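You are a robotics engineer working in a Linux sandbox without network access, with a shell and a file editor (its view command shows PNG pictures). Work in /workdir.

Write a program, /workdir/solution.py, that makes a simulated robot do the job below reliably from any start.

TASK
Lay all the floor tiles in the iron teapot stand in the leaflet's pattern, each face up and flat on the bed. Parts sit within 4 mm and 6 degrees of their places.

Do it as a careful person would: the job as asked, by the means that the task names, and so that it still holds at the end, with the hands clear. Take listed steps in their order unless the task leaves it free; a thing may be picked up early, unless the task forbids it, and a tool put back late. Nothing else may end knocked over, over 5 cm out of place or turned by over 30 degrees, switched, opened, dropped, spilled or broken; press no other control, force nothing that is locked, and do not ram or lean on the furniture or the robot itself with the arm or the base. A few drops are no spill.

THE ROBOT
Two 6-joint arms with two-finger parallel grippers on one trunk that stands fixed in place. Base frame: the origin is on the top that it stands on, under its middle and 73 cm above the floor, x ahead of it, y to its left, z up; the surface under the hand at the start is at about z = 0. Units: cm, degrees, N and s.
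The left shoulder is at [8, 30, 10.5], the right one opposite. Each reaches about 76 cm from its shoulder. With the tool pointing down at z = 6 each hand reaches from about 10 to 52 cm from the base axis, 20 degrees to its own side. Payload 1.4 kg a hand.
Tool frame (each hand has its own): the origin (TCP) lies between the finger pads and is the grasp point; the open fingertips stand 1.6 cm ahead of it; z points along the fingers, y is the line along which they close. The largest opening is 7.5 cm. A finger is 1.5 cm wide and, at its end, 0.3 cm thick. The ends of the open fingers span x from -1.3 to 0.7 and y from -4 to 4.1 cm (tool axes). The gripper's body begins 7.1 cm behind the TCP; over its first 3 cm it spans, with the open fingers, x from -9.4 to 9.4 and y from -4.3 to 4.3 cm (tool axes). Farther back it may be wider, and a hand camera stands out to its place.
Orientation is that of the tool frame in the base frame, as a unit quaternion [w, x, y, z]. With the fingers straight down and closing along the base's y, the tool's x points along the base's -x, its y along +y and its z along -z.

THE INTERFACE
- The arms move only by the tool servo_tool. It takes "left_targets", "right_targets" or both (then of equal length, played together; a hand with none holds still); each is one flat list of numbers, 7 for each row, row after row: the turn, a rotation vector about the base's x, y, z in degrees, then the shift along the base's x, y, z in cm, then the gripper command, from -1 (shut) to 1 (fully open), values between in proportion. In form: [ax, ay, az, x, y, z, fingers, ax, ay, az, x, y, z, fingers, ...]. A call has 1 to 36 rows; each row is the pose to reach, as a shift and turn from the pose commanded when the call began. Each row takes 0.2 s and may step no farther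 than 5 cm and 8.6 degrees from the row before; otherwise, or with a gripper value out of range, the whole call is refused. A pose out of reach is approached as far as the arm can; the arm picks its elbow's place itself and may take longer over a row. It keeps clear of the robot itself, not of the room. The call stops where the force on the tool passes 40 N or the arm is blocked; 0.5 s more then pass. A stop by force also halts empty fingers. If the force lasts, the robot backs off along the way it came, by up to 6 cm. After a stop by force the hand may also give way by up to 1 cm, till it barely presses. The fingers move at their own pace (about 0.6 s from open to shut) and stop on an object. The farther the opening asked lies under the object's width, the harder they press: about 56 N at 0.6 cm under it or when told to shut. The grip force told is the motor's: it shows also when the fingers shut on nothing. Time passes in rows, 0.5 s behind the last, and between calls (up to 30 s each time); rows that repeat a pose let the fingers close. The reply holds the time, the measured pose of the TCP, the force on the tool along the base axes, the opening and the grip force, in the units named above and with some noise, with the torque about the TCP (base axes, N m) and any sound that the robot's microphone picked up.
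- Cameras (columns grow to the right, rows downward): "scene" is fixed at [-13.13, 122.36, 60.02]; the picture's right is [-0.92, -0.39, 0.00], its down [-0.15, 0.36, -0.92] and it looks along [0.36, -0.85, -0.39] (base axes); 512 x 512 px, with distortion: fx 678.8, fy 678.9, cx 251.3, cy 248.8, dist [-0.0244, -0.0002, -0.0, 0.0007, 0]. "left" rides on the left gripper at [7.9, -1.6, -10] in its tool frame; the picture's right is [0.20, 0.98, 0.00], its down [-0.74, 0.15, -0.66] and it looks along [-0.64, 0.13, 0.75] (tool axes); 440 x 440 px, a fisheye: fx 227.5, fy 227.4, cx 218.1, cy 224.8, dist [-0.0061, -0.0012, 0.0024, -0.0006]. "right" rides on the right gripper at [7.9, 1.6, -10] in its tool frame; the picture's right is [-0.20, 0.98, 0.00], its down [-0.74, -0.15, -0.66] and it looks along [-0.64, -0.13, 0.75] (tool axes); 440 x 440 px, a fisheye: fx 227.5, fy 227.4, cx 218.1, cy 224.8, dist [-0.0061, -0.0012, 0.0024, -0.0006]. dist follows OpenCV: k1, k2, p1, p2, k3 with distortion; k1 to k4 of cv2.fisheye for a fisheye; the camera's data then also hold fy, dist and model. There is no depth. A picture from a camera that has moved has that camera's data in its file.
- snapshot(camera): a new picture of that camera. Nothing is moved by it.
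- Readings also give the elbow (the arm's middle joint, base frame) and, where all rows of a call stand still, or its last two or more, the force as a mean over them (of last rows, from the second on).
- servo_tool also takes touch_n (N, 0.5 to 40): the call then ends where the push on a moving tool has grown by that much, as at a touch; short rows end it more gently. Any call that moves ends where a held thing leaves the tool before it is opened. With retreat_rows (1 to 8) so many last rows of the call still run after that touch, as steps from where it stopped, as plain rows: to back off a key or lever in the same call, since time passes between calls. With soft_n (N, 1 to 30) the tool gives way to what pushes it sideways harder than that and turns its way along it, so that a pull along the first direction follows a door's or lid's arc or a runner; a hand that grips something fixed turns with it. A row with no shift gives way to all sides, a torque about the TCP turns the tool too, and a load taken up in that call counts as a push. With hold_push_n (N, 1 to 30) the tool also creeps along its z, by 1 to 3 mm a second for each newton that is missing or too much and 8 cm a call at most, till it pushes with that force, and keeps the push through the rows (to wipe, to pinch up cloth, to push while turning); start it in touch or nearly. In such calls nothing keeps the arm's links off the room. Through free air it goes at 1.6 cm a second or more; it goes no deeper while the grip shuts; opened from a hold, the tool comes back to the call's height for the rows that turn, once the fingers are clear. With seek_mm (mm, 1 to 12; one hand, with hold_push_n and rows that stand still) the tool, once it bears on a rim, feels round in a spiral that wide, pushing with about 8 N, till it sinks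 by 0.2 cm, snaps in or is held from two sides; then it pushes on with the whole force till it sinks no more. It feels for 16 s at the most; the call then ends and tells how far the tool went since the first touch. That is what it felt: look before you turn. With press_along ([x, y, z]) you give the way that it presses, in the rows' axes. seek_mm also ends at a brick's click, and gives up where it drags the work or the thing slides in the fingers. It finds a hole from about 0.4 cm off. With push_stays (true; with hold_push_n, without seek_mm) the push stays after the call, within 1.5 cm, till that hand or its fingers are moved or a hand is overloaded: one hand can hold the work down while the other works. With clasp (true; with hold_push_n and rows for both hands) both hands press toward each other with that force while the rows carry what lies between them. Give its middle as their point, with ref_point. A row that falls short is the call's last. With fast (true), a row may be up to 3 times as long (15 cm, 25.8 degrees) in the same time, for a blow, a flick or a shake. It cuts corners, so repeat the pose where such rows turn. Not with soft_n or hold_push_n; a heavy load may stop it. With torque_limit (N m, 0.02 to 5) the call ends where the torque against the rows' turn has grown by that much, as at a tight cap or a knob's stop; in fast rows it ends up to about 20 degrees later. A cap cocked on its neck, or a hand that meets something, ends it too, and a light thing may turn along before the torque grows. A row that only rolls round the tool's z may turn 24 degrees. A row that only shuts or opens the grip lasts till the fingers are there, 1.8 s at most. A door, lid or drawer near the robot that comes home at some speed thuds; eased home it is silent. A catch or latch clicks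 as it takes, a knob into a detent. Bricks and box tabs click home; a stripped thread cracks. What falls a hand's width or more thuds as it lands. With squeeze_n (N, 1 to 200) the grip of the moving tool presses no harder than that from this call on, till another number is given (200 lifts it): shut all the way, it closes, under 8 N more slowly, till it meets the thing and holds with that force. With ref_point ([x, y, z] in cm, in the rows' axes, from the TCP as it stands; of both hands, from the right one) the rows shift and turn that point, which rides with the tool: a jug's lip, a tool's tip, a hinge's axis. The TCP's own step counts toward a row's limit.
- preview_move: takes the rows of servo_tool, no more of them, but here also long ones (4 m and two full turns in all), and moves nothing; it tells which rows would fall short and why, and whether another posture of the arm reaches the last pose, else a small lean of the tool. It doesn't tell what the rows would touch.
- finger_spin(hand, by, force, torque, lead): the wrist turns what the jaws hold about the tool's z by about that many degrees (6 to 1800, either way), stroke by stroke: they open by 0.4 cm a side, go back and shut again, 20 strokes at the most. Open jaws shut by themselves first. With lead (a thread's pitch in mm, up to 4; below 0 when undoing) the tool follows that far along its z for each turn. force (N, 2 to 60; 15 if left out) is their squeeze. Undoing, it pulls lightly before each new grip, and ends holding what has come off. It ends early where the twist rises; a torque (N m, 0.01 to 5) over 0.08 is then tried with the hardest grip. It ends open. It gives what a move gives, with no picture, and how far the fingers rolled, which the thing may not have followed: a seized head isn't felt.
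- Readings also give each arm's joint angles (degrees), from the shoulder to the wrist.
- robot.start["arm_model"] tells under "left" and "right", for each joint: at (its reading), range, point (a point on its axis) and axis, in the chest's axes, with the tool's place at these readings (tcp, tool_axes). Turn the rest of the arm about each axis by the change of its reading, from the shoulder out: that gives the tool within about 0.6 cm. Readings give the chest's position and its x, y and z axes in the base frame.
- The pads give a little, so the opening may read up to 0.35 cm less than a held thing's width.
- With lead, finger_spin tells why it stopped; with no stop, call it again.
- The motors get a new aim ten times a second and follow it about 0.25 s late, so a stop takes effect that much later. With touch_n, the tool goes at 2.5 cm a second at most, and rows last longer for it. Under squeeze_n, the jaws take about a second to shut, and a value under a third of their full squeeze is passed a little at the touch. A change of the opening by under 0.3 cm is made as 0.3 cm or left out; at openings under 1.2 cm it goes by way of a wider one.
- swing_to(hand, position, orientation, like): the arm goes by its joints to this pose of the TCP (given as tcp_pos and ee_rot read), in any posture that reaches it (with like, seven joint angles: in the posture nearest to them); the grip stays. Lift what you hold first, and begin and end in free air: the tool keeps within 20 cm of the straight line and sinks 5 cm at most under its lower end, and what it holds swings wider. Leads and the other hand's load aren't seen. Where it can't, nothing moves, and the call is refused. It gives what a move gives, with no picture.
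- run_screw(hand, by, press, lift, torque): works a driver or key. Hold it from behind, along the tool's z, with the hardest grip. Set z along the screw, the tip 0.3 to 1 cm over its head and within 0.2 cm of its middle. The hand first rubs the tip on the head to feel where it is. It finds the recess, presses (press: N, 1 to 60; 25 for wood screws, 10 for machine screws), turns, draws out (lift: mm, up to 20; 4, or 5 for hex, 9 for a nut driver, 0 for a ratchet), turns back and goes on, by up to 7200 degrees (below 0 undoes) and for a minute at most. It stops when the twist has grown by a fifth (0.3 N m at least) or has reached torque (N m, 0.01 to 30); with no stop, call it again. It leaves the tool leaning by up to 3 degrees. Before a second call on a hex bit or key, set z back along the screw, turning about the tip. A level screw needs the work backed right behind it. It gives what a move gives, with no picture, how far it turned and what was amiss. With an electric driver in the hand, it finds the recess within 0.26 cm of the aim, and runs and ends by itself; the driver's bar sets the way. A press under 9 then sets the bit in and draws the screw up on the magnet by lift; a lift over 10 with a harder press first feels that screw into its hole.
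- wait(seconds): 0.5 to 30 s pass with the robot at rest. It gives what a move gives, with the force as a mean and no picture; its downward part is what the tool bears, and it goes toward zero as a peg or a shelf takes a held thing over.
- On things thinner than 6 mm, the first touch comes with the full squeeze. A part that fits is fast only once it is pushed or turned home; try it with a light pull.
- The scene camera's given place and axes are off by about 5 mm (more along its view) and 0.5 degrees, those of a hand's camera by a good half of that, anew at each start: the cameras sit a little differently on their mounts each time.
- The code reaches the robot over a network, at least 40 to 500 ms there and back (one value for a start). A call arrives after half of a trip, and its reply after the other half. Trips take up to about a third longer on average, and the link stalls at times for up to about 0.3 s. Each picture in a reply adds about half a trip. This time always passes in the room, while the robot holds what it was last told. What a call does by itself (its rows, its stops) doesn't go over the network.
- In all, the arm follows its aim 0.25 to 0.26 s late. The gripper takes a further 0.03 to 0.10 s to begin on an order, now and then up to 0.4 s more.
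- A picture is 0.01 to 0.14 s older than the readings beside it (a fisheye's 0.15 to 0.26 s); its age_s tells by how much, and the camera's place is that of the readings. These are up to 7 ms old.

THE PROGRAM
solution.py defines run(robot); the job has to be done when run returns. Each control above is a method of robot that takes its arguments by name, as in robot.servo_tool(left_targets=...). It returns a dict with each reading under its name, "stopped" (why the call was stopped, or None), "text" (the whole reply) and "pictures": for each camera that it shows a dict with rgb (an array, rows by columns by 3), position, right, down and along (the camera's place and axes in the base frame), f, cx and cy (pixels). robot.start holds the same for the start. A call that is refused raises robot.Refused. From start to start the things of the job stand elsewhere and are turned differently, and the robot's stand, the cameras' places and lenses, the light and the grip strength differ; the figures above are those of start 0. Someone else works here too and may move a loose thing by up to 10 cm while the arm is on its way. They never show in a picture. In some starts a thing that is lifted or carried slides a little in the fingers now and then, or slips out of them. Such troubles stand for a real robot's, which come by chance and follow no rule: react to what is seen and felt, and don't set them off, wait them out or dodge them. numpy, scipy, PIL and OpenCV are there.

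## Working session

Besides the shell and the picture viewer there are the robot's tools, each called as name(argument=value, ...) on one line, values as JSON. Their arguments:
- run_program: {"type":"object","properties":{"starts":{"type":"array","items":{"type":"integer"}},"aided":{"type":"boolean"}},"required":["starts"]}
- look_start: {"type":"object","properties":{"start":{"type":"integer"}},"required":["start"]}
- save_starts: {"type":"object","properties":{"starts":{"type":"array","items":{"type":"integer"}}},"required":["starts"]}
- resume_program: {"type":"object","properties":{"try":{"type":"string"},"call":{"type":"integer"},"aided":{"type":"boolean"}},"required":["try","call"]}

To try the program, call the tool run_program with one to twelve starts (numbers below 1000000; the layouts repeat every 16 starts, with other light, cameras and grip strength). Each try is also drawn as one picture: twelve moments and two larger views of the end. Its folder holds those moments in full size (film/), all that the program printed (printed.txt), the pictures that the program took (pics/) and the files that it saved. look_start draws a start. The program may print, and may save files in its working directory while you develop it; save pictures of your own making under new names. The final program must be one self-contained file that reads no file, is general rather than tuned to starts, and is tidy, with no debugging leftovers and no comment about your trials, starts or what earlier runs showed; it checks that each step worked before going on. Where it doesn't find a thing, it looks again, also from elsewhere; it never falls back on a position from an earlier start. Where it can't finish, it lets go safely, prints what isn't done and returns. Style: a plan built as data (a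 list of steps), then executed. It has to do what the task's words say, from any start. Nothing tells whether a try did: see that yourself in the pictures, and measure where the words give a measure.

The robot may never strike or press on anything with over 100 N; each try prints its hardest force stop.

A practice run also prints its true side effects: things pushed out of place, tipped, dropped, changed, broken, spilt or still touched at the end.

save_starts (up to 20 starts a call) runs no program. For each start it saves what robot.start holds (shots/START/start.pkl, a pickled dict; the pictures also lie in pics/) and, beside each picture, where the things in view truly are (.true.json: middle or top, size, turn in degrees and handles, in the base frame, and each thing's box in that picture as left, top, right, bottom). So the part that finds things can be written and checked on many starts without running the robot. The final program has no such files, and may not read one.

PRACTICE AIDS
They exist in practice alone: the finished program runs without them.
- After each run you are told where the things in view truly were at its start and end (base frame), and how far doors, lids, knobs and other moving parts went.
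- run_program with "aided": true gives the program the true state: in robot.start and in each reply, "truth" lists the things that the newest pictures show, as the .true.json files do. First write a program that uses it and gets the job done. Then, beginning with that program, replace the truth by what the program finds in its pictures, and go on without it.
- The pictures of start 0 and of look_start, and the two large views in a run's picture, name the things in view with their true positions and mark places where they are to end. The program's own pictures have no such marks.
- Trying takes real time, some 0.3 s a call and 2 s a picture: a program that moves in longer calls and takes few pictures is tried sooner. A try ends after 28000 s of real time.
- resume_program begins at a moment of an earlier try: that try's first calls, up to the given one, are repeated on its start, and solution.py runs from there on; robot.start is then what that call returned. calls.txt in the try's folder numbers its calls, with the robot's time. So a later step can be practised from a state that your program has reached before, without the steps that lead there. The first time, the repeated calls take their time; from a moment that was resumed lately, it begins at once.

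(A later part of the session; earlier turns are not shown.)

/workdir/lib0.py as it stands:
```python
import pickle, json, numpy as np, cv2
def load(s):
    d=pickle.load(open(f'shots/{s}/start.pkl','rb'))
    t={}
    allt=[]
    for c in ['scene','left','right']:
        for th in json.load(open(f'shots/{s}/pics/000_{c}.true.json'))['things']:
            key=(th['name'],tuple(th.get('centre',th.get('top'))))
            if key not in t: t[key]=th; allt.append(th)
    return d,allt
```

View /workdir/v/sc0.png

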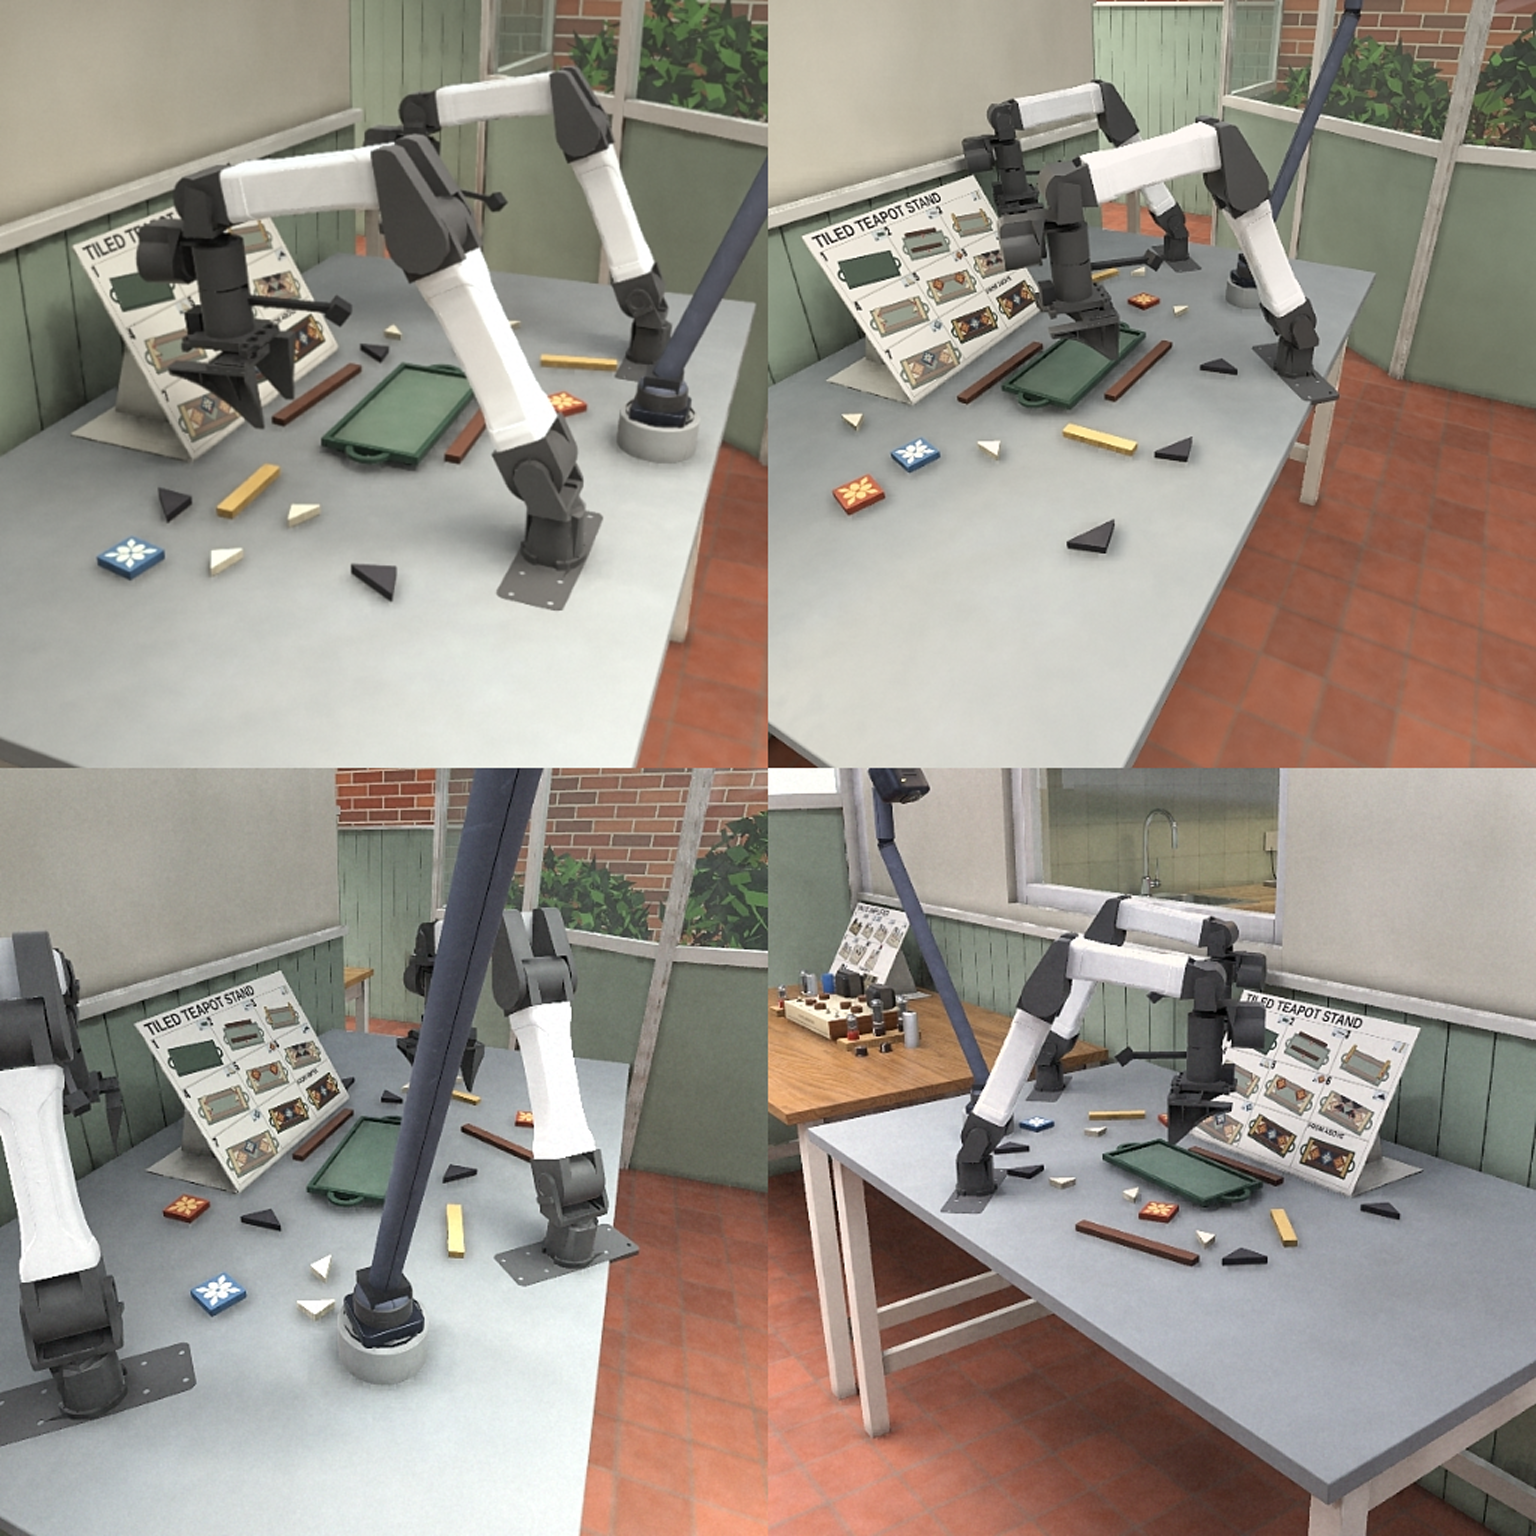

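View /workdir/v/sc1.png

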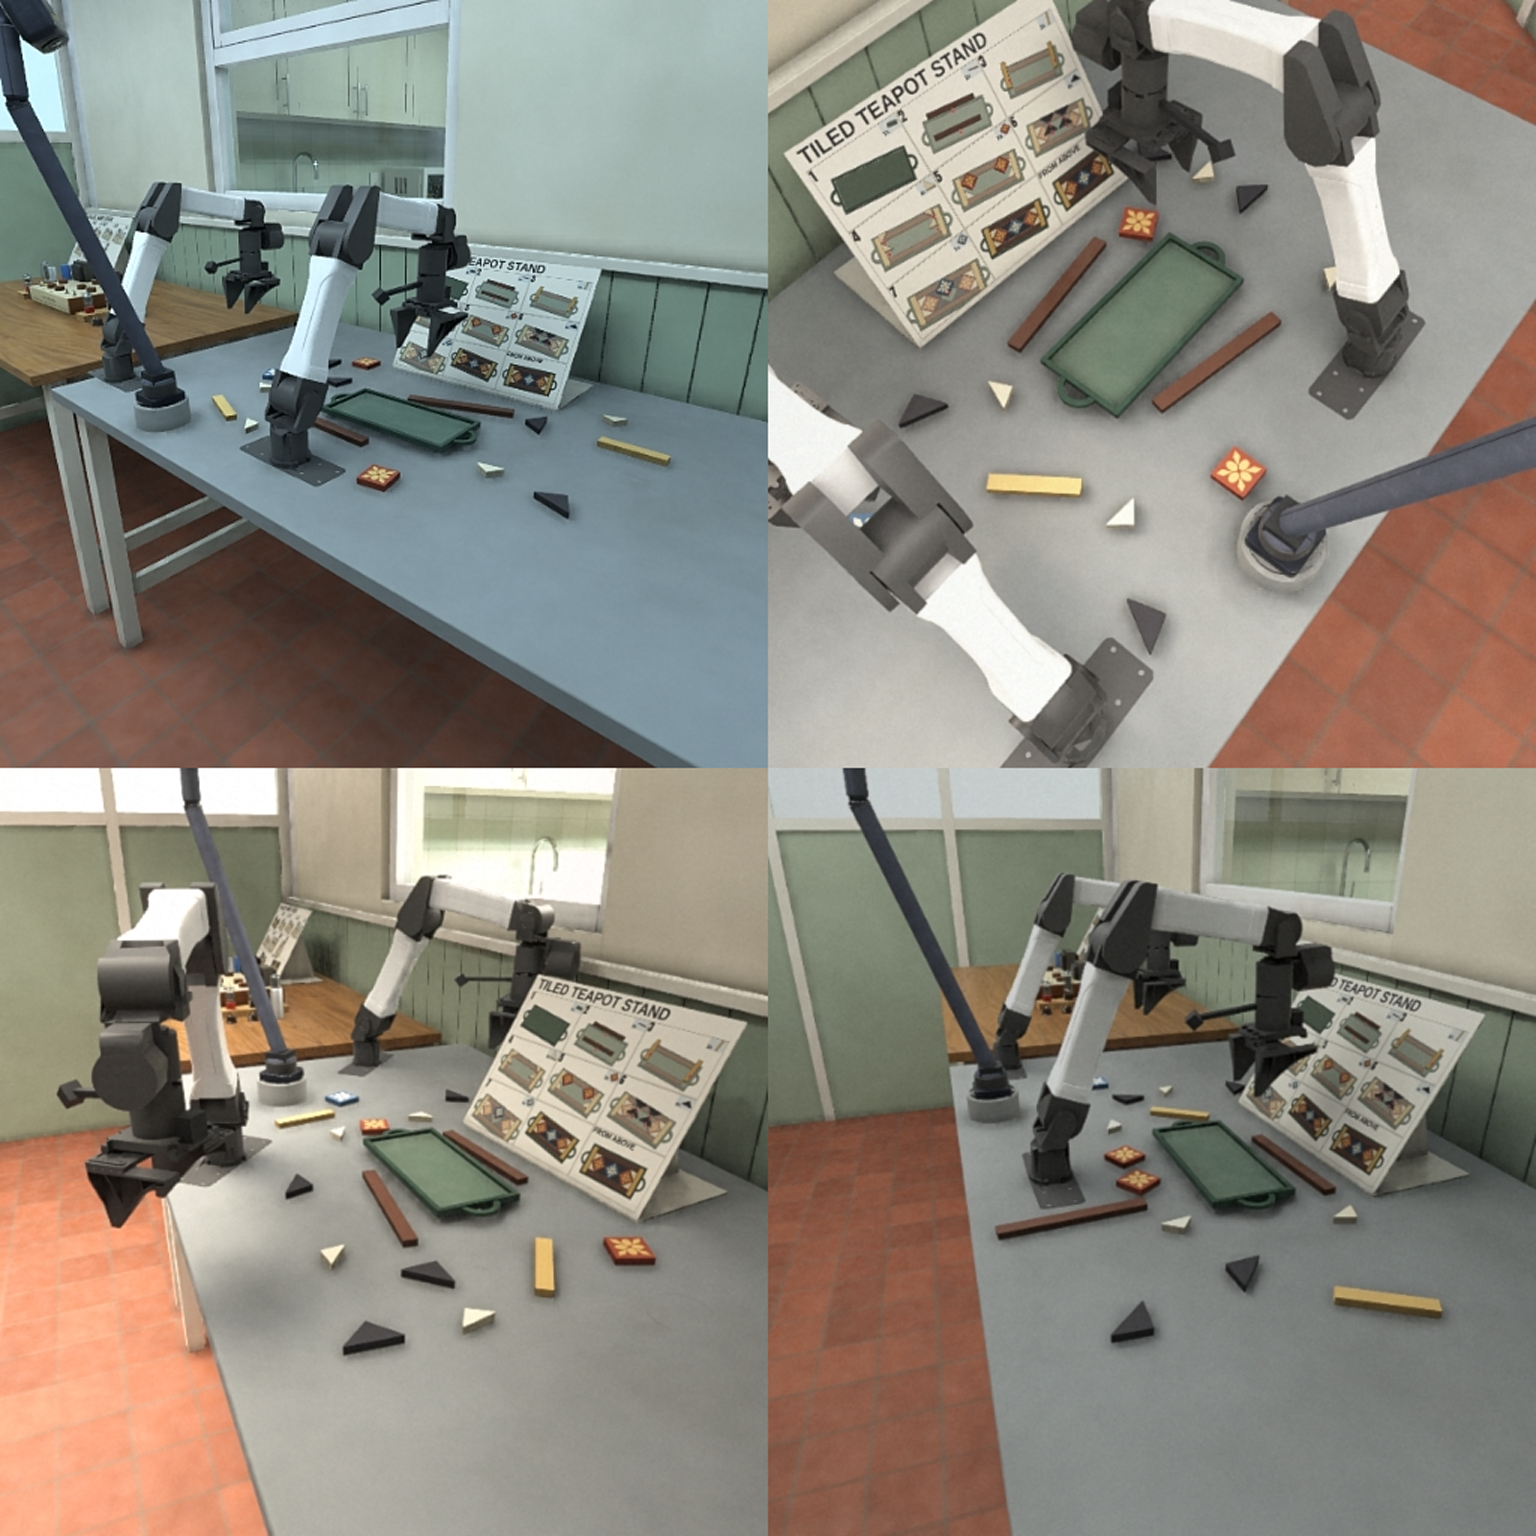

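View /workdir/v/sc2.png

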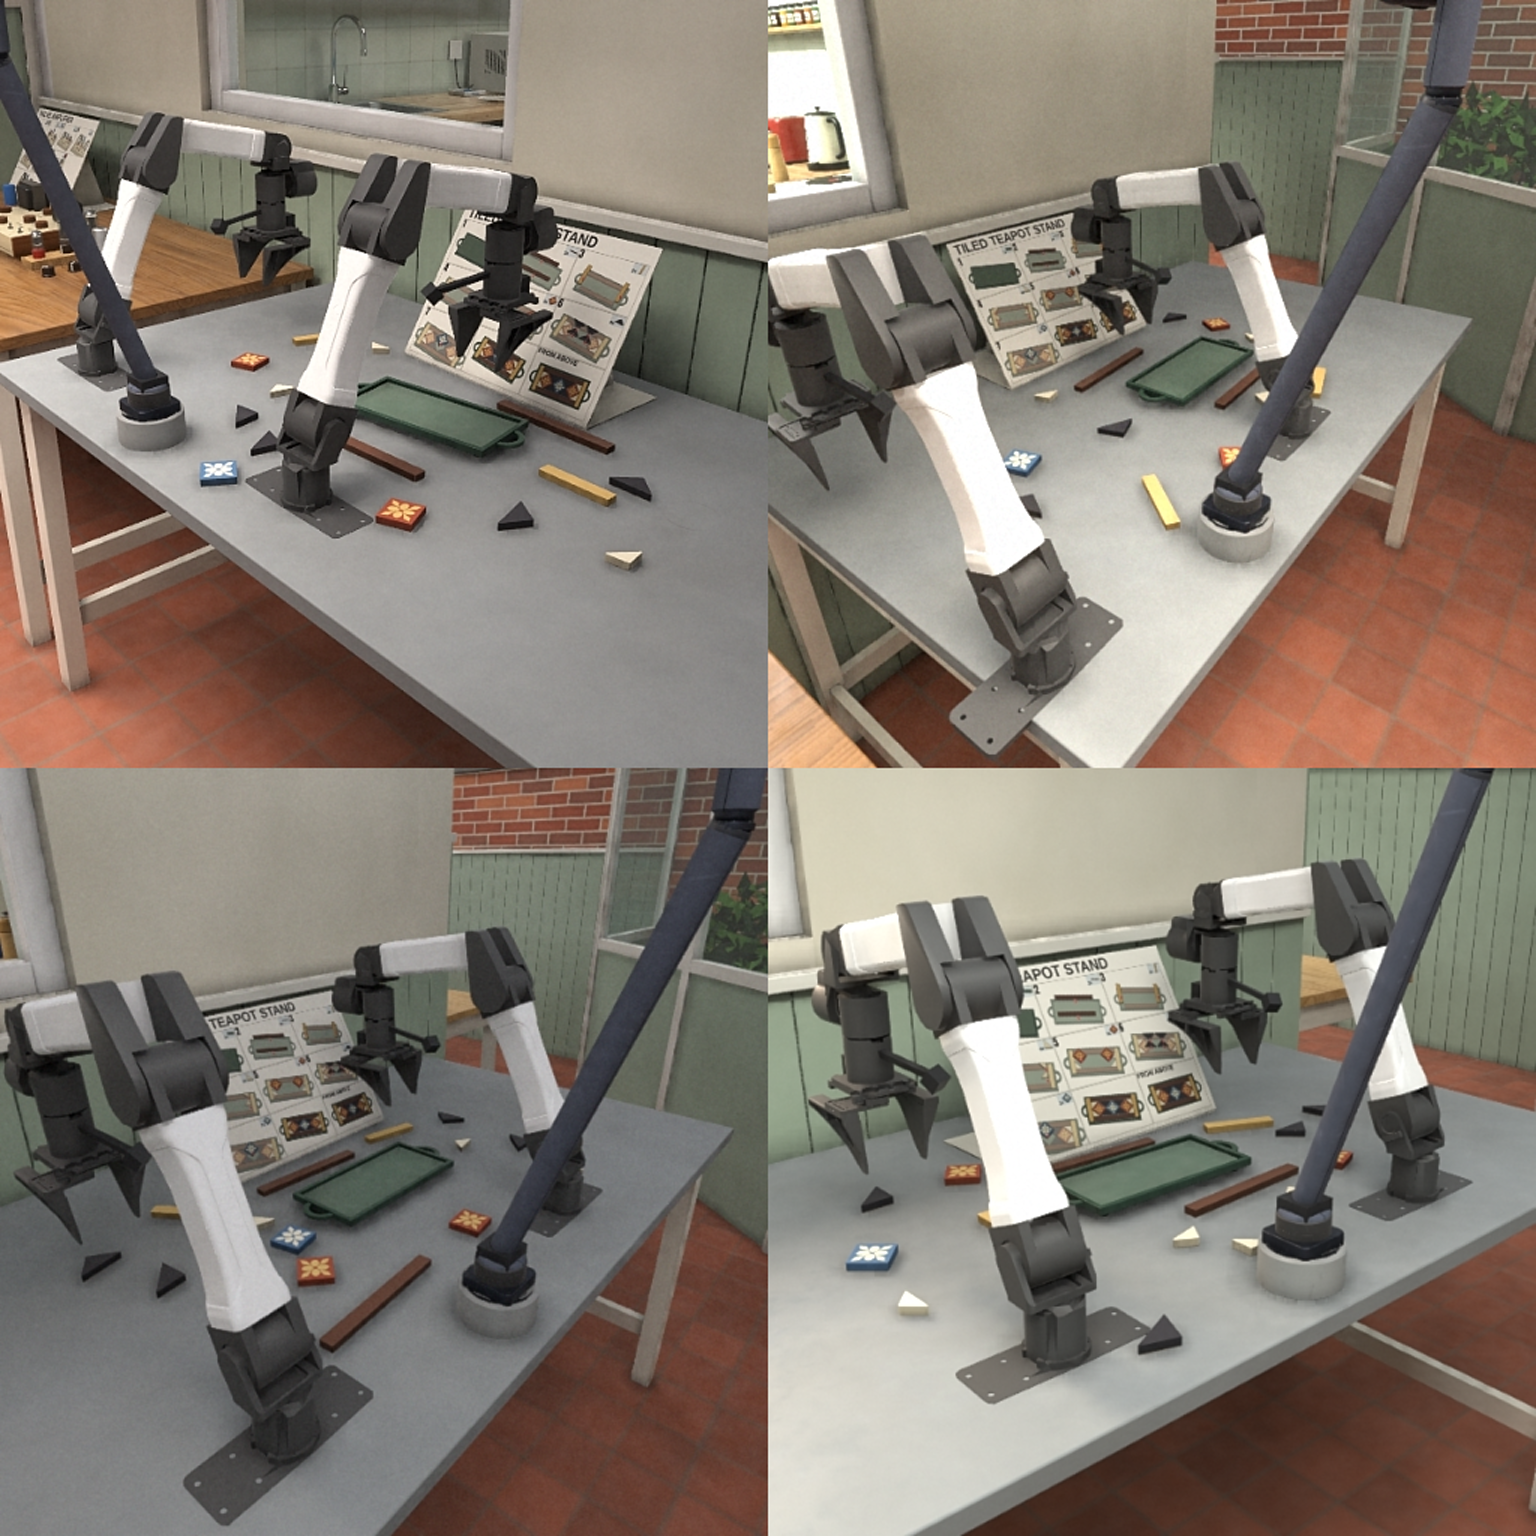

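View /workdir/v/sc3.png

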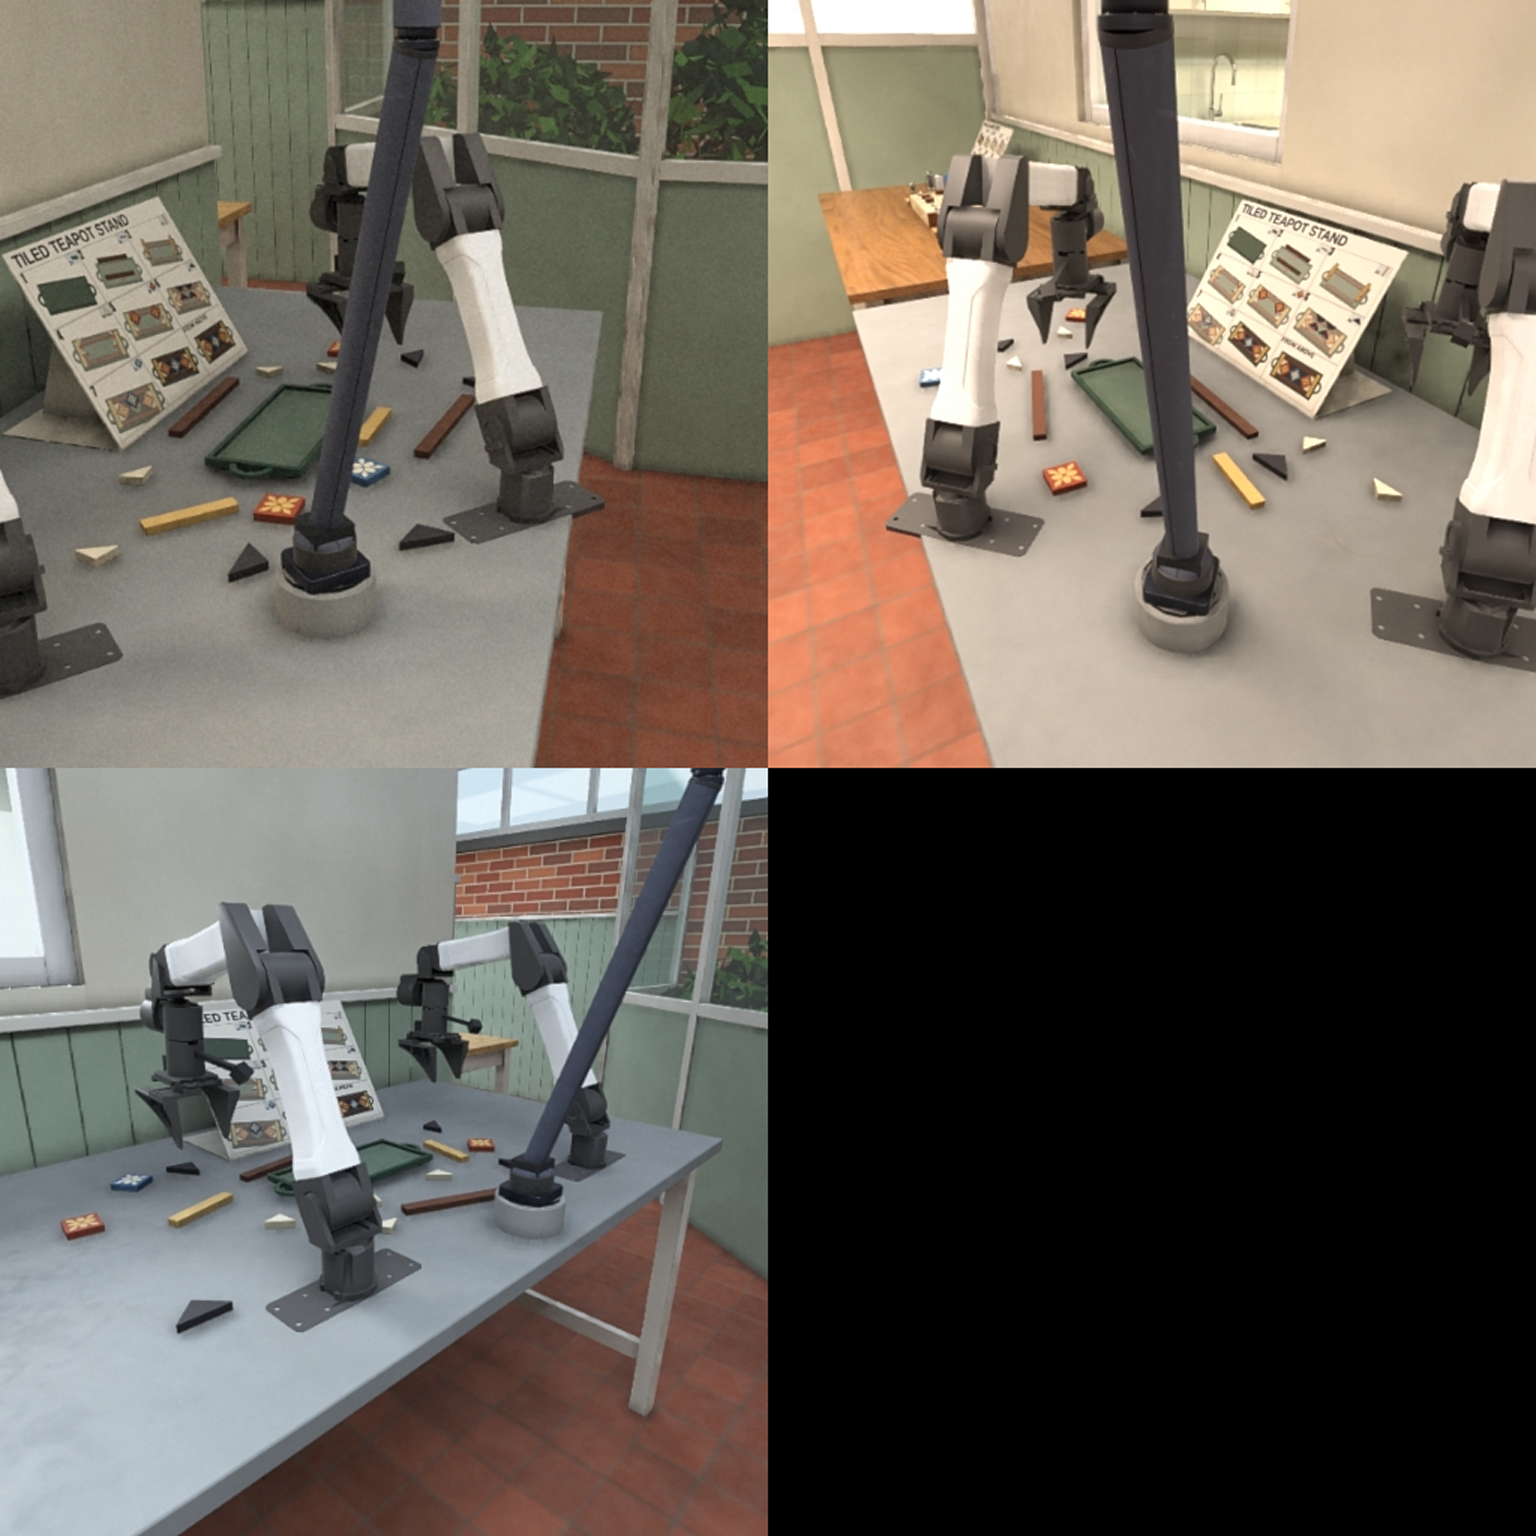

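```bash
cd /workdir; cat > kin.py <<'E'
import numpy as np
from scipy.spatial.transform import Rotation
D=np.pi/180
def rot(v): return Rotation.from_rotvec(np.asarray(v,float)).as_matrix()
def rx(a): c,s=np.cos(a),np.sin(a); return np.array([[1,0,0],[0,c,-s],[0,s,c]])
def ry(a): c,s=np.cos(a),np.sin(a); return np.array([[c,0,s],[0,1,0],[-s,0,c]])
def rz(a): c,s=np.cos(a),np.sin(a); return np.array([[c,-s,0],[s,c,0],[0,0,1]])
def rvec(R): return Rotation.from_matrix(R).as_rotvec()
def quat(q): return Rotation.from_quat([q[1],q[2],q[3],q[0]]).as_matrix()
SIDE={'left':1,'right':-1}
UP,FORE,BEND,WR=26.4,25.224,13.76*D,7.41
TOOL=np.array([4.4,0,16.6]); SH=10.48
def fk(hand,q):
    s=SIDE[hand]; q=np.asarray(q)*D
    R=rz(-s*q[0]); p=np.array([6,30.*s,SH])+R@[2,0,0]
    R=R@ry(q[1]); p=p+R@[0,0,UP]
    R=R@ry(q[2]); p=p+R@ry(-BEND)@[0,0,FORE]
    R=R@ry(q[3]); p=p+R@[0,0,WR]
    R=R@rx(-s*(q[4]-np.pi/2))@rz(-s*q[5])
    return R,p+R@TOOL
def ik(hand,R,p):
    s=SIDE[hand]; w=p-R@TOOL-[6,30.*s,SH]
    a=np.arctan2(w[1],w[0]); L=rz(-a)@R
    b=-np.arcsin(L[1,2]); pitch=np.arctan2(L[0,2],L[2,2])%(2*np.pi); c=np.arctan2(L[1,0],L[1,1])
    r=np.hypot(w[0],w[1])-2-WR*np.sin(pitch); z=w[2]-WR*np.cos(pitch)
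    k=(r*r+z*z-UP**2-FORE**2)/(2*UP*FORE)
    if abs(k)>1: return None
    e=np.arccos(k); q2=np.arctan2(r,z)-np.arctan2(FORE*np.sin(e),UP+FORE*np.cos(e))
    return np.array([-s*a,q2,e+BEND,pitch-q2-e-BEND,np.pi/2-s*b,-s*c])/D
def q6(a): return np.array(a)[[0,1,3,4,5,6]]
DOWN=np.diag([-1.,1,-1])
E
python3 -c "
from kin import *; from lib0 import *
np.set_printoptions(precision=2,suppress=True)
for s in [0,4,7,8]:
  d,_=load(s)
  for h in SIDE:
    m=d['arm_model'][h]; R,p=fk(h,q6(m['at']))
    print(s,h,p-d[h+'_tcp_pos'],rvec(R@quat(d[h+'_ee_rot']).T)/D, ik(h,R,p)-q6(m['at']), d['chest position'])
for r in [4,6,8,10,12,15,20,30,40,44,46,47]:
    print(r,ik('left',DOWN,np.array([6+r,30,2.3])),ik('left',DOWN,np.array([6+r,30,8])),ik('left',DOWN,np.array([6+r,30,16])))
for t in [10,20,30,40,50,60,70]:
    R=ry(-t*D)@DOWN
    r=max(r for r in np.arange(30,90,.5) if ik('left',R,np.array([6+r,30,1.5])) is not None)
    print(t,r,'cam z',1.5+(R@[7.9,0,-10])[2], ik('left',R,np.array([6+r,30,1.5])))
"

```

```text
0 left [-0.01  0.    0.  ] [ 0.01  0.06 -0.06] [-0.  0.  0.  0.  0. -0.] [0.01, -0.01, 10.48]
0 right [-0.   -0.01  0.01] [-0.02  0.07  0.1 ] [-0.  0.  0.  0.  0. -0.] [0.01, -0.01, 10.48]
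4 left [-0.01 -0.   -0.02] [-0.04 -0.04  0.03] [ 0. -0.  0. -0.  0.  0.] [0.01, 0.0, 10.5]
4 right [ 0.   -0.01 -0.  ] [ 0.04 -0.02  0.02] [ 0. -0.  0. -0.  0.  0.] [0.01, 0.0, 10.5]
7 left [ 0.01  0.01 -0.02] [-0.08 -0.04  0.  ] [-0. -0.  0. -0.  0. -0.] [0.01, -0.01, 10.52]
7 right [0.   0.   0.01] [ 0.08 -0.    0.08] [-0.  0. -0.  0.  0. -0.] [0.01, -0.01, 10.52]
8 left [-0.01 -0.   -0.02] [-0.01 -0.01 -0.02] [ 0. -0.  0. -0.  0.  0.] [0.0, 0.01, 10.51]
8 right [0.02 0.01 0.01] [-0.01  0.06 -0.06] [ 0. -0.  0. -0.  0.  0.] [0.0, 0.01, 10.51]
4 [ -0.   -44.99 155.22  69.77  90.    -0.  ] [ -0.   -44.98 142.24  82.74  90.    -0.  ] [ -0.   -40.16 122.15  98.01  90.    -0.  ]
6 [ -0.   -38.25 153.22  65.03  90.    -0.  ] [ -0.   -39.51 140.63  78.88  90.    -0.  ] [ -0.   -35.88 120.82  95.07  90.    -0.  ]
8 [ -0.   -31.9  150.79  61.11  90.    -0.  ] [ -0.   -34.16 138.63  75.52  90.    -0.  ] [ -0.   -31.57 119.13  92.44  90.    -0.  ]
10 [ -0.   -25.95 147.98  57.97  90.    -0.  ] [ -0.   -28.94 136.28  72.66  90.    -0.  ] [ -0.   -27.24 117.11  90.14  90.    -0.  ]
12 [ -0.   -20.38 144.85  55.54  90.    -0.  ] [ -0.   -23.88 133.58  70.3   90.    -0.  ] [ -0.   -22.92 114.75  88.17  90.    -0.  ]
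15 [ -0.   -12.66 139.6   53.06  90.    -0.  ] [ -0.   -16.6  128.95  67.64  90.    -0.  ] [ -0.   -16.44 110.59  85.85  90.    -0.  ]
20 [ -0.    -1.1  129.62  51.48  90.    -0.  ] [ -0.    -5.15 119.8   65.35  90.    -0.  ] [ -0.    -5.68 102.01  83.66  90.    -0.  ]
30 [ -0.    19.59 105.17  55.23  90.    -0.  ] [-0.   16.42 95.99 67.59 90.   -0.  ] [-0.   16.58 77.53 85.89 90.   -0.  ]
40 [-0.   41.48 71.28 67.24 90.   -0.  ] [-0.   40.72 59.58 79.7  90.   -0.  ] None
44 [-0.   53.33 50.28 76.39 90.   -0.  ] [-0.   57.53 29.28 93.2  90.   -0.  ] None
46 [-0.   62.65 32.67 84.68 90.   -0.  ] None None
47 None None None
10 51.0 cam z 9.976256926553331 [-0.   69.16 20.75 80.09 90.   -0.  ]
20 55.0 cam z 8.194967075586302 [-0.   65.65 28.53 65.83 90.   -0.  ]
30 59.5 cam z 6.210254037844387 [-0.   67.46 27.41 55.12 90.   -0.  ]
40 64.0 cam z 4.082422314666119 [-0.   71.19 24.06 44.75 90.   -0.  ]
50 68.0 cam z 1.8761249962254667 [-0.   73.57 24.83 31.6  90.   -0.  ]
60 71.5 cam z -0.34160068989706427 [-0.   76.73 25.28 18.   90.   -0.  ]
70 74.5 cam z -2.5033702709519883 [-0.   83.32 19.78  6.91 90.   -0.  ]
```

```bash
cd /workdir; cat > probe_base.py <<'E'
import pickle, time
class Dev:
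    def __init__(s,robot):
        s.r=robot; s.log=[]; s.last=robot.start; s.rec('start',{},robot.start)
        s.cmd={h:s.pose(h) for h in SIDE}
    def rec(s,name,kw,rep):
        s.log.append((name,kw,rep,dict(getattr(s,'cmd',{}))))
    def call(s,name,**kw):
        t=time.time(); rep=getattr(s.r,name)(**kw); rep['real']=time.time()-t
        s.rec(name,kw,rep)
        if 'left_tcp_pos' in rep: s.last=rep
        return rep
    def q(s,h): return q6(s.last[h+'_joint angles'])
    def pose(s,h): return quat(s.last[h+'_ee_rot']),np.array(s.last[h+'_tcp_pos'])
    def rows(s,h,poses,g,**kw):
        rep=None
        for i in range(0,len(poses),36):
            R0,p0=s.cmd[h]; rows=[]
            for R,p in poses[i:i+36]: rows+=[*(rvec(R@R0.T)/D),*(p-p0),g]
            s.cmd[h]=poses[i:i+36][-1]
            rep=s.call('servo_tool',**{h+'_targets':[float(x) for x in rows]},**kw)
            if rep['stopped']: print('STOP',rep['stopped']); s.cmd[h]=s.pose(h); break
        return rep
    def line(s,h,R,p,g=1,step=3.,hold=0,**kw):
        R0,p0=s.cmd[h]; v=rvec(R@R0.T); p=np.array(p,float)
        n=int(max(np.linalg.norm(p-p0)/step,np.linalg.norm(v)/D/7))+1
        return s.rows(h,[(rot(v*t)@R0,p0+(p-p0)*t) for t in np.arange(1,n+1)/n]+[(R,p)]*hold,g,**kw)
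    def joint(s,h,q,g=1,hold=0):
        q0=ik(h,*s.cmd[h]); q=np.array(q,float)
        for n in range(1,200):
            P=[fk(h,q0+(q-q0)*t) for t in np.arange(n+1)/n]
            if all(np.linalg.norm(a[1]-b[1])<4 and np.linalg.norm(rvec(a[0]@b[0].T))<8*D for a,b in zip(P,P[1:])): break
        return s.rows(h,P[1:]+P[-1:]*hold,g)
    def go(s,h,R,p,g=1,hold=0):
        return s.joint(h,ik(h,R,np.array(p,float)),g,hold)
    def err(s,h):
        R,p=s.pose(h); return np.round(p-s.cmd[h][1],2),np.round(rvec(R@s.cmd[h][0].T)/D,2)
    def snap(s,c): return s.call('snapshot',camera=c)
    def save(s): pickle.dump(s.log,open('log.pkl','wb'))
E
cat > p1.py <<'E'
def run(robot):
    d=Dev(robot)
    try:
        h='left'
        r=d.line(h,DOWN,[38,25,12]); print(r['text'],list(r),r['real'],list(r['pictures'])); print(d.err(h))
        r=d.snap(h); print(r['text'],list(r),r['real'],list(r['pictures']))
        for p,yaw in [([36,14,10],-30),([34,8,8],-40),([34,8,6],-90),([34,12,5],0)]:
            r=d.go(h,rz(yaw*D)@DOWN,p,hold=2); print(r['t'],d.err(h),r['real']); d.snap(h)
        for p,yaw,t in [([45,20,22],-15,60),([52,20,22],-10,60),([52,10,22],-20,60),([50,10,14],-20,50),([50,20,14],-10,50)]:
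            r=d.go(h,rz(yaw*D)@ry(-t*D)@DOWN,p,hold=2); print(r['t'],d.err(h)); d.snap(h)
        d.go(h,DOWN,[30,30,14])
        h='right'
        for p,yaw,t in [([45,-15,22],15,60),([52,-7,22],15,60),([50,-7,14],15,50),([50,-7,9],15,50),([52,-7,8],5,50)]:
            r=d.go(h,rz(yaw*D)@ry(-t*D)@DOWN,p,hold=2); print(r['t'],d.err(h)); d.snap(h)
        d.go(h,ry(-30*D)@DOWN,[40,-20,14])
    finally: d.save()
E
cat kin.py probe_base.py p1.py > solution.py
```

```text
(no output)
```

run_program(starts=[0], aided=true)

```text
start 0: the program ran to its end; ended at 32 s after 32 calls; force stops 0; side effects: none; picture: runs/003_start0/film.png
truly, at the start (base frame, cm): iron teapot stand middle [32.5, 5.0, 1.1], turned -90.0 degrees; long border tile middle [47.0, 3.3, 0.6], turned -95.0 degrees; long border tile middle [22.8, 4.3, 0.6], turned 91.0 degrees; short border tile middle [42.1, 31.9, 0.6], turned 90.0 degrees; short border tile middle [15.3, -22.4, 0.6], turned -167.0 degrees; small triangle tile middle [34.4, 34.1, 0.6], turned -115.0 degrees; small triangle tile middle [37.7, 45.8, 0.6], turned -105.0 degrees; small triangle tile middle [46.8, -23.1, 0.6], turned -51.0 degrees; small triangle tile middle [30.0, -33.7, 0.6], turned 24.0 degrees; large triangle tile middle [48.4, 37.7, 0.6], turned 133.0 degrees; large triangle tile middle [20.6, 42.1, 0.6], turned 152.0 degrees; large triangle tile middle [45.4, -14.9, 0.6], turned 143.0 degrees; large triangle tile middle [33.2, -23.1, 0.6], turned 99.0 degrees; flower tile middle [14.0, -6.2, 0.6], turned -127.0 degrees; flower tile middle [46.4, 49.3, 0.6], turned -11.0 degrees; tile leaflet middle [62.0, 6.7, 13.3], turned -91.0 degrees
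truly, at the end (base frame, cm): iron teapot stand middle [32.5, 5.0, 1.1], turned -90.0 degrees; long border tile middle [47.0, 3.3, 0.6], turned -95.0 degrees; long border tile middle [22.8, 4.3, 0.6], turned 91.0 degrees; short border tile middle [42.1, 31.9, 0.6], turned 90.0 degrees; short border tile middle [15.3, -22.4, 0.6], turned -167.0 degrees; small triangle tile middle [34.4, 34.1, 0.6], turned -115.0 degrees; small triangle tile middle [37.7, 45.8, 0.6], turned -105.0 degrees; small triangle tile middle [46.8, -23.1, 0.6], turned -51.0 degrees; small triangle tile middle [30.0, -33.7, 0.6], turned 24.0 degrees; large triangle tile middle [48.4, 37.7, 0.6], turned 133.0 degrees; large triangle tile middle [20.6, 42.1, 0.6], turned 152.0 degrees; large triangle tile middle [45.4, -14.9, 0.6], turned 143.0 degrees; large triangle tile middle [33.2, -23.1, 0.6], turned 99.0 degrees; flower tile middle [14.0, -6.2, 0.6], turned -127.0 degrees; flower tile middle [46.4, 49.3, 0.6], turned -11.0 degrees; tile leaflet middle [62.0, 6.7, 13.3], turned -91.0 degrees
t: 1.0
left_tcp_pos: [38.02, 24.99, 11.65]
left_ee_rot: [-0.011, 0.01, 1.0, -0.004]
left_wrist_force: [4.8, -0.2, 1.7]
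left_wrist_torque: [-0.02, 0.02, -0.05]
left_gripper_width: 7.49
left_grasp_force: 0.1
left_joint angles: [7.7, 22.4, 0.0, 79.9, 78.9, 89.4, 6.6]
left_elbow: [17.9, 28.4, 34.9]
right_tcp_pos: [39.74, -29.39, 12.15]
right_ee_rot: [-0.011, 0.003, 1.0, 0.006]
right_wrist_force: [0.4, -0.6, -0.2]
right_wrist_torque: [0.0, -0.02, 0.03]
right_gripper_width: 7.49
right_grasp_force: 0.0
right_joint angles: [0.6, 25.9, 0.0, 73.7, 81.7, 89.3, 0.9]
right_elbow: [19.51, -29.92, 34.3]
left joints allow a turn about the tool's z of: [130.0, -110.0]
chest position: [0.01, -0.01, 10.48]
chest axes: [[1.0, 0.0, 0.0], [0.0, 1.0, 0.0], [0.0, 0.0, 1.0]] ['stopped', 'text', 't', 'left_tcp_pos', 'left_ee_rot', 'left_wrist_force', 'left_wrist_torque', 'left_gripper_width', 'left_grasp_force', 'left_joint angles', 'left_elbow', 'right_tcp_pos', 'right_ee_rot', 'right_wrist_force', 'right_wrist_torque', 'right_gripper_width', 'right_grasp_force', 'right_joint angles', 'right_elbow', "left joints allow a turn about the tool's z of", 'chest position', 'chest axes', 'truth', 'pictures', 'real'] 0.4622623920440674 []
(array([ 0.02, -0.01, -0.35]), array([-0.46,  1.26, -1.15]))
taken ['stopped', 'text', 'taken', 'truth', 'pictures', 'real'] 0.6016135215759277 ['left']
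2.8 (array([-0.06, -0.11,  0.63]), array([-0.73, -0.52,  0.45])) 0.7692234516143799
4.3 (array([-0.23,  0.06,  0.36]), array([-0.44, -0.21,  0.48])) 0.6027741432189941
6.7 (array([-0.  ,  0.03, -0.57]), array([0.73, 0.89, 0.97])) 0.9968929290771484
10.2 (array([-0.05, -0.15, -0.51]), array([ 0.34,  1.03, -1.15])) 1.5105364322662354
13.1 (array([ 0.03, -0.19, -0.09]), array([0.16, 0.81, 0.44]))
14.5 (array([-0.71, -0.37, -0.61]), array([ 0.67,  1.09, -1.33]))
16.2 (array([-0.41,  0.07,  0.12]), array([ 0.28, -0.48, -0.68]))
17.8 (array([0.05, 0.19, 0.89]), array([-0.32, -0.99, -0.41]))
19.5 (array([ 0.09,  0.05, -0.59]), array([0.48, 1.36, 0.54]))
24.3 (array([ 0.11, -0.07, -0.21]), array([-0.45,  1.07,  0.48]))
26.0 (array([-0.38, -0.25, -0.23]), array([-0.33,  0.35,  0.91]))
27.6 (array([ 0.37, -0.41,  1.02]), array([-0.2 , -1.3 , -0.08]))
29.1 (array([ 0.13, -0.44,  0.69]), array([-0.69, -0.33, -0.13]))
30.5 (array([-0.11, -0.21,  0.38]), array([ 0.28, -0.35,  0.94]))
```

```bash
cd /workdir; ls runs/003_start0 runs/003_start0/pics | head -30; cat >> lib0.py <<'E'
def logs(run):
    import glob
    f=glob.glob(f'runs/{run}*/log.pkl')[0]
    return pickle.load(open(f,'rb'))
def sheet(ims,name,cols=4,scale=1):
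    ims=list(ims)
    while len(ims)%cols: ims.append(ims[0]*0)
    im=np.vstack([np.hstack(ims[i:i+cols]) for i in range(0,len(ims),cols)])
    cv2.imwrite(name,cv2.resize(np.ascontiguousarray(im[...,::-1]),None,fx=scale,fy=scale,interpolation=cv2.INTER_CUBIC if scale>1 else cv2.INTER_AREA))
E
python3 -c "
from lib0 import *
L=logs('003')
ims=[p['rgb'][::-1,::-1] for n,k,r,c in L if n=='snapshot' for p in r['pictures'].values()]
sheet(ims,'v/a.png',5,0.75)
"
```

```text
runs/003_start0:
calls.txt
film
film.png
log.pkl
pics
printed.txt
solution.py

runs/003_start0/pics:
000_left.json
000_left.png
000_right.json
000_right.png
000_scene.json
000_scene.png
002_left.json
002_left.png
004_left.json
004_left.png
006_left.json
006_left.png
009_left.json
009_left.png
011_left.json
011_left.png
014_left.json
014_left.png
016_left.json
016_left.png
```

View /workdir/v/a.png

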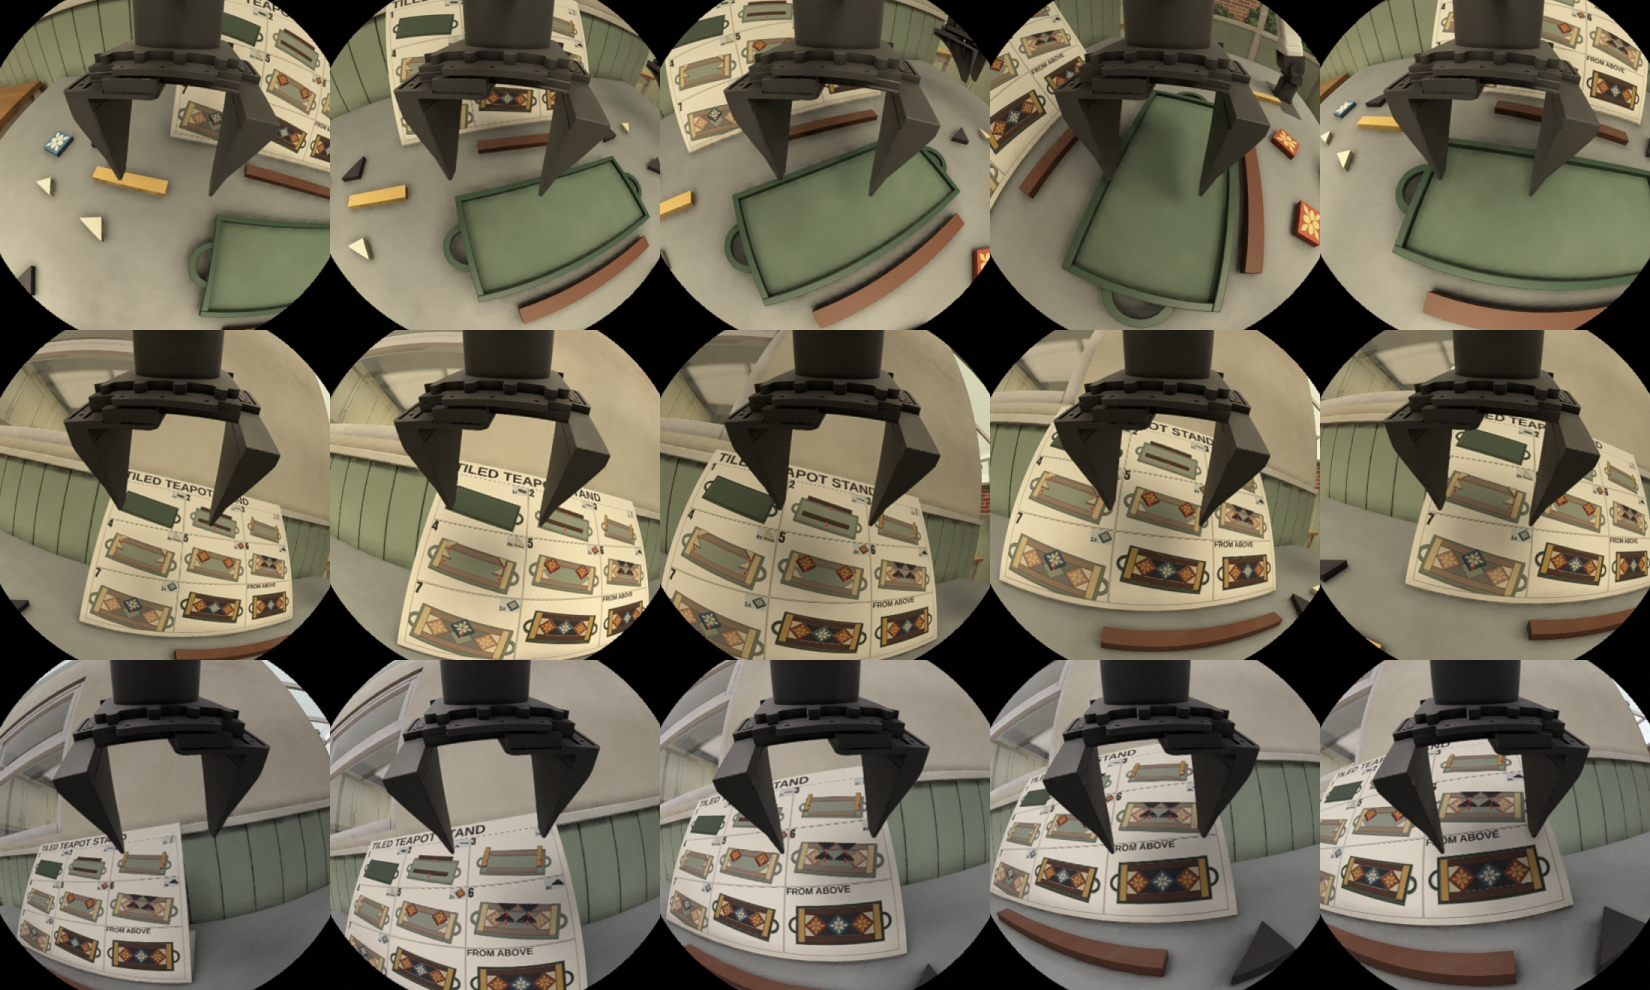

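```bash
cd /workdir; python3 -c "
from lib0 import *
L=logs('003')
ims=[p['rgb'][::-1,::-1] for n,k,r,c in L if n=='snapshot' for p in r['pictures'].values()]
a=cv2.resize(ims[14][220:340,130:330],None,fx=7,fy=7,interpolation=cv2.INTER_CUBIC)
b=cv2.resize(ims[2][180:420,70:420],None,fx=4,fy=4,interpolation=cv2.INTER_CUBIC)
cv2.imwrite('v/a.png',(np.clip(np.vstack([a,b])[...,::-1]/255*1.3,0,1)**.8*255).astype('uint8'))
"
```

```text
(no output)
```

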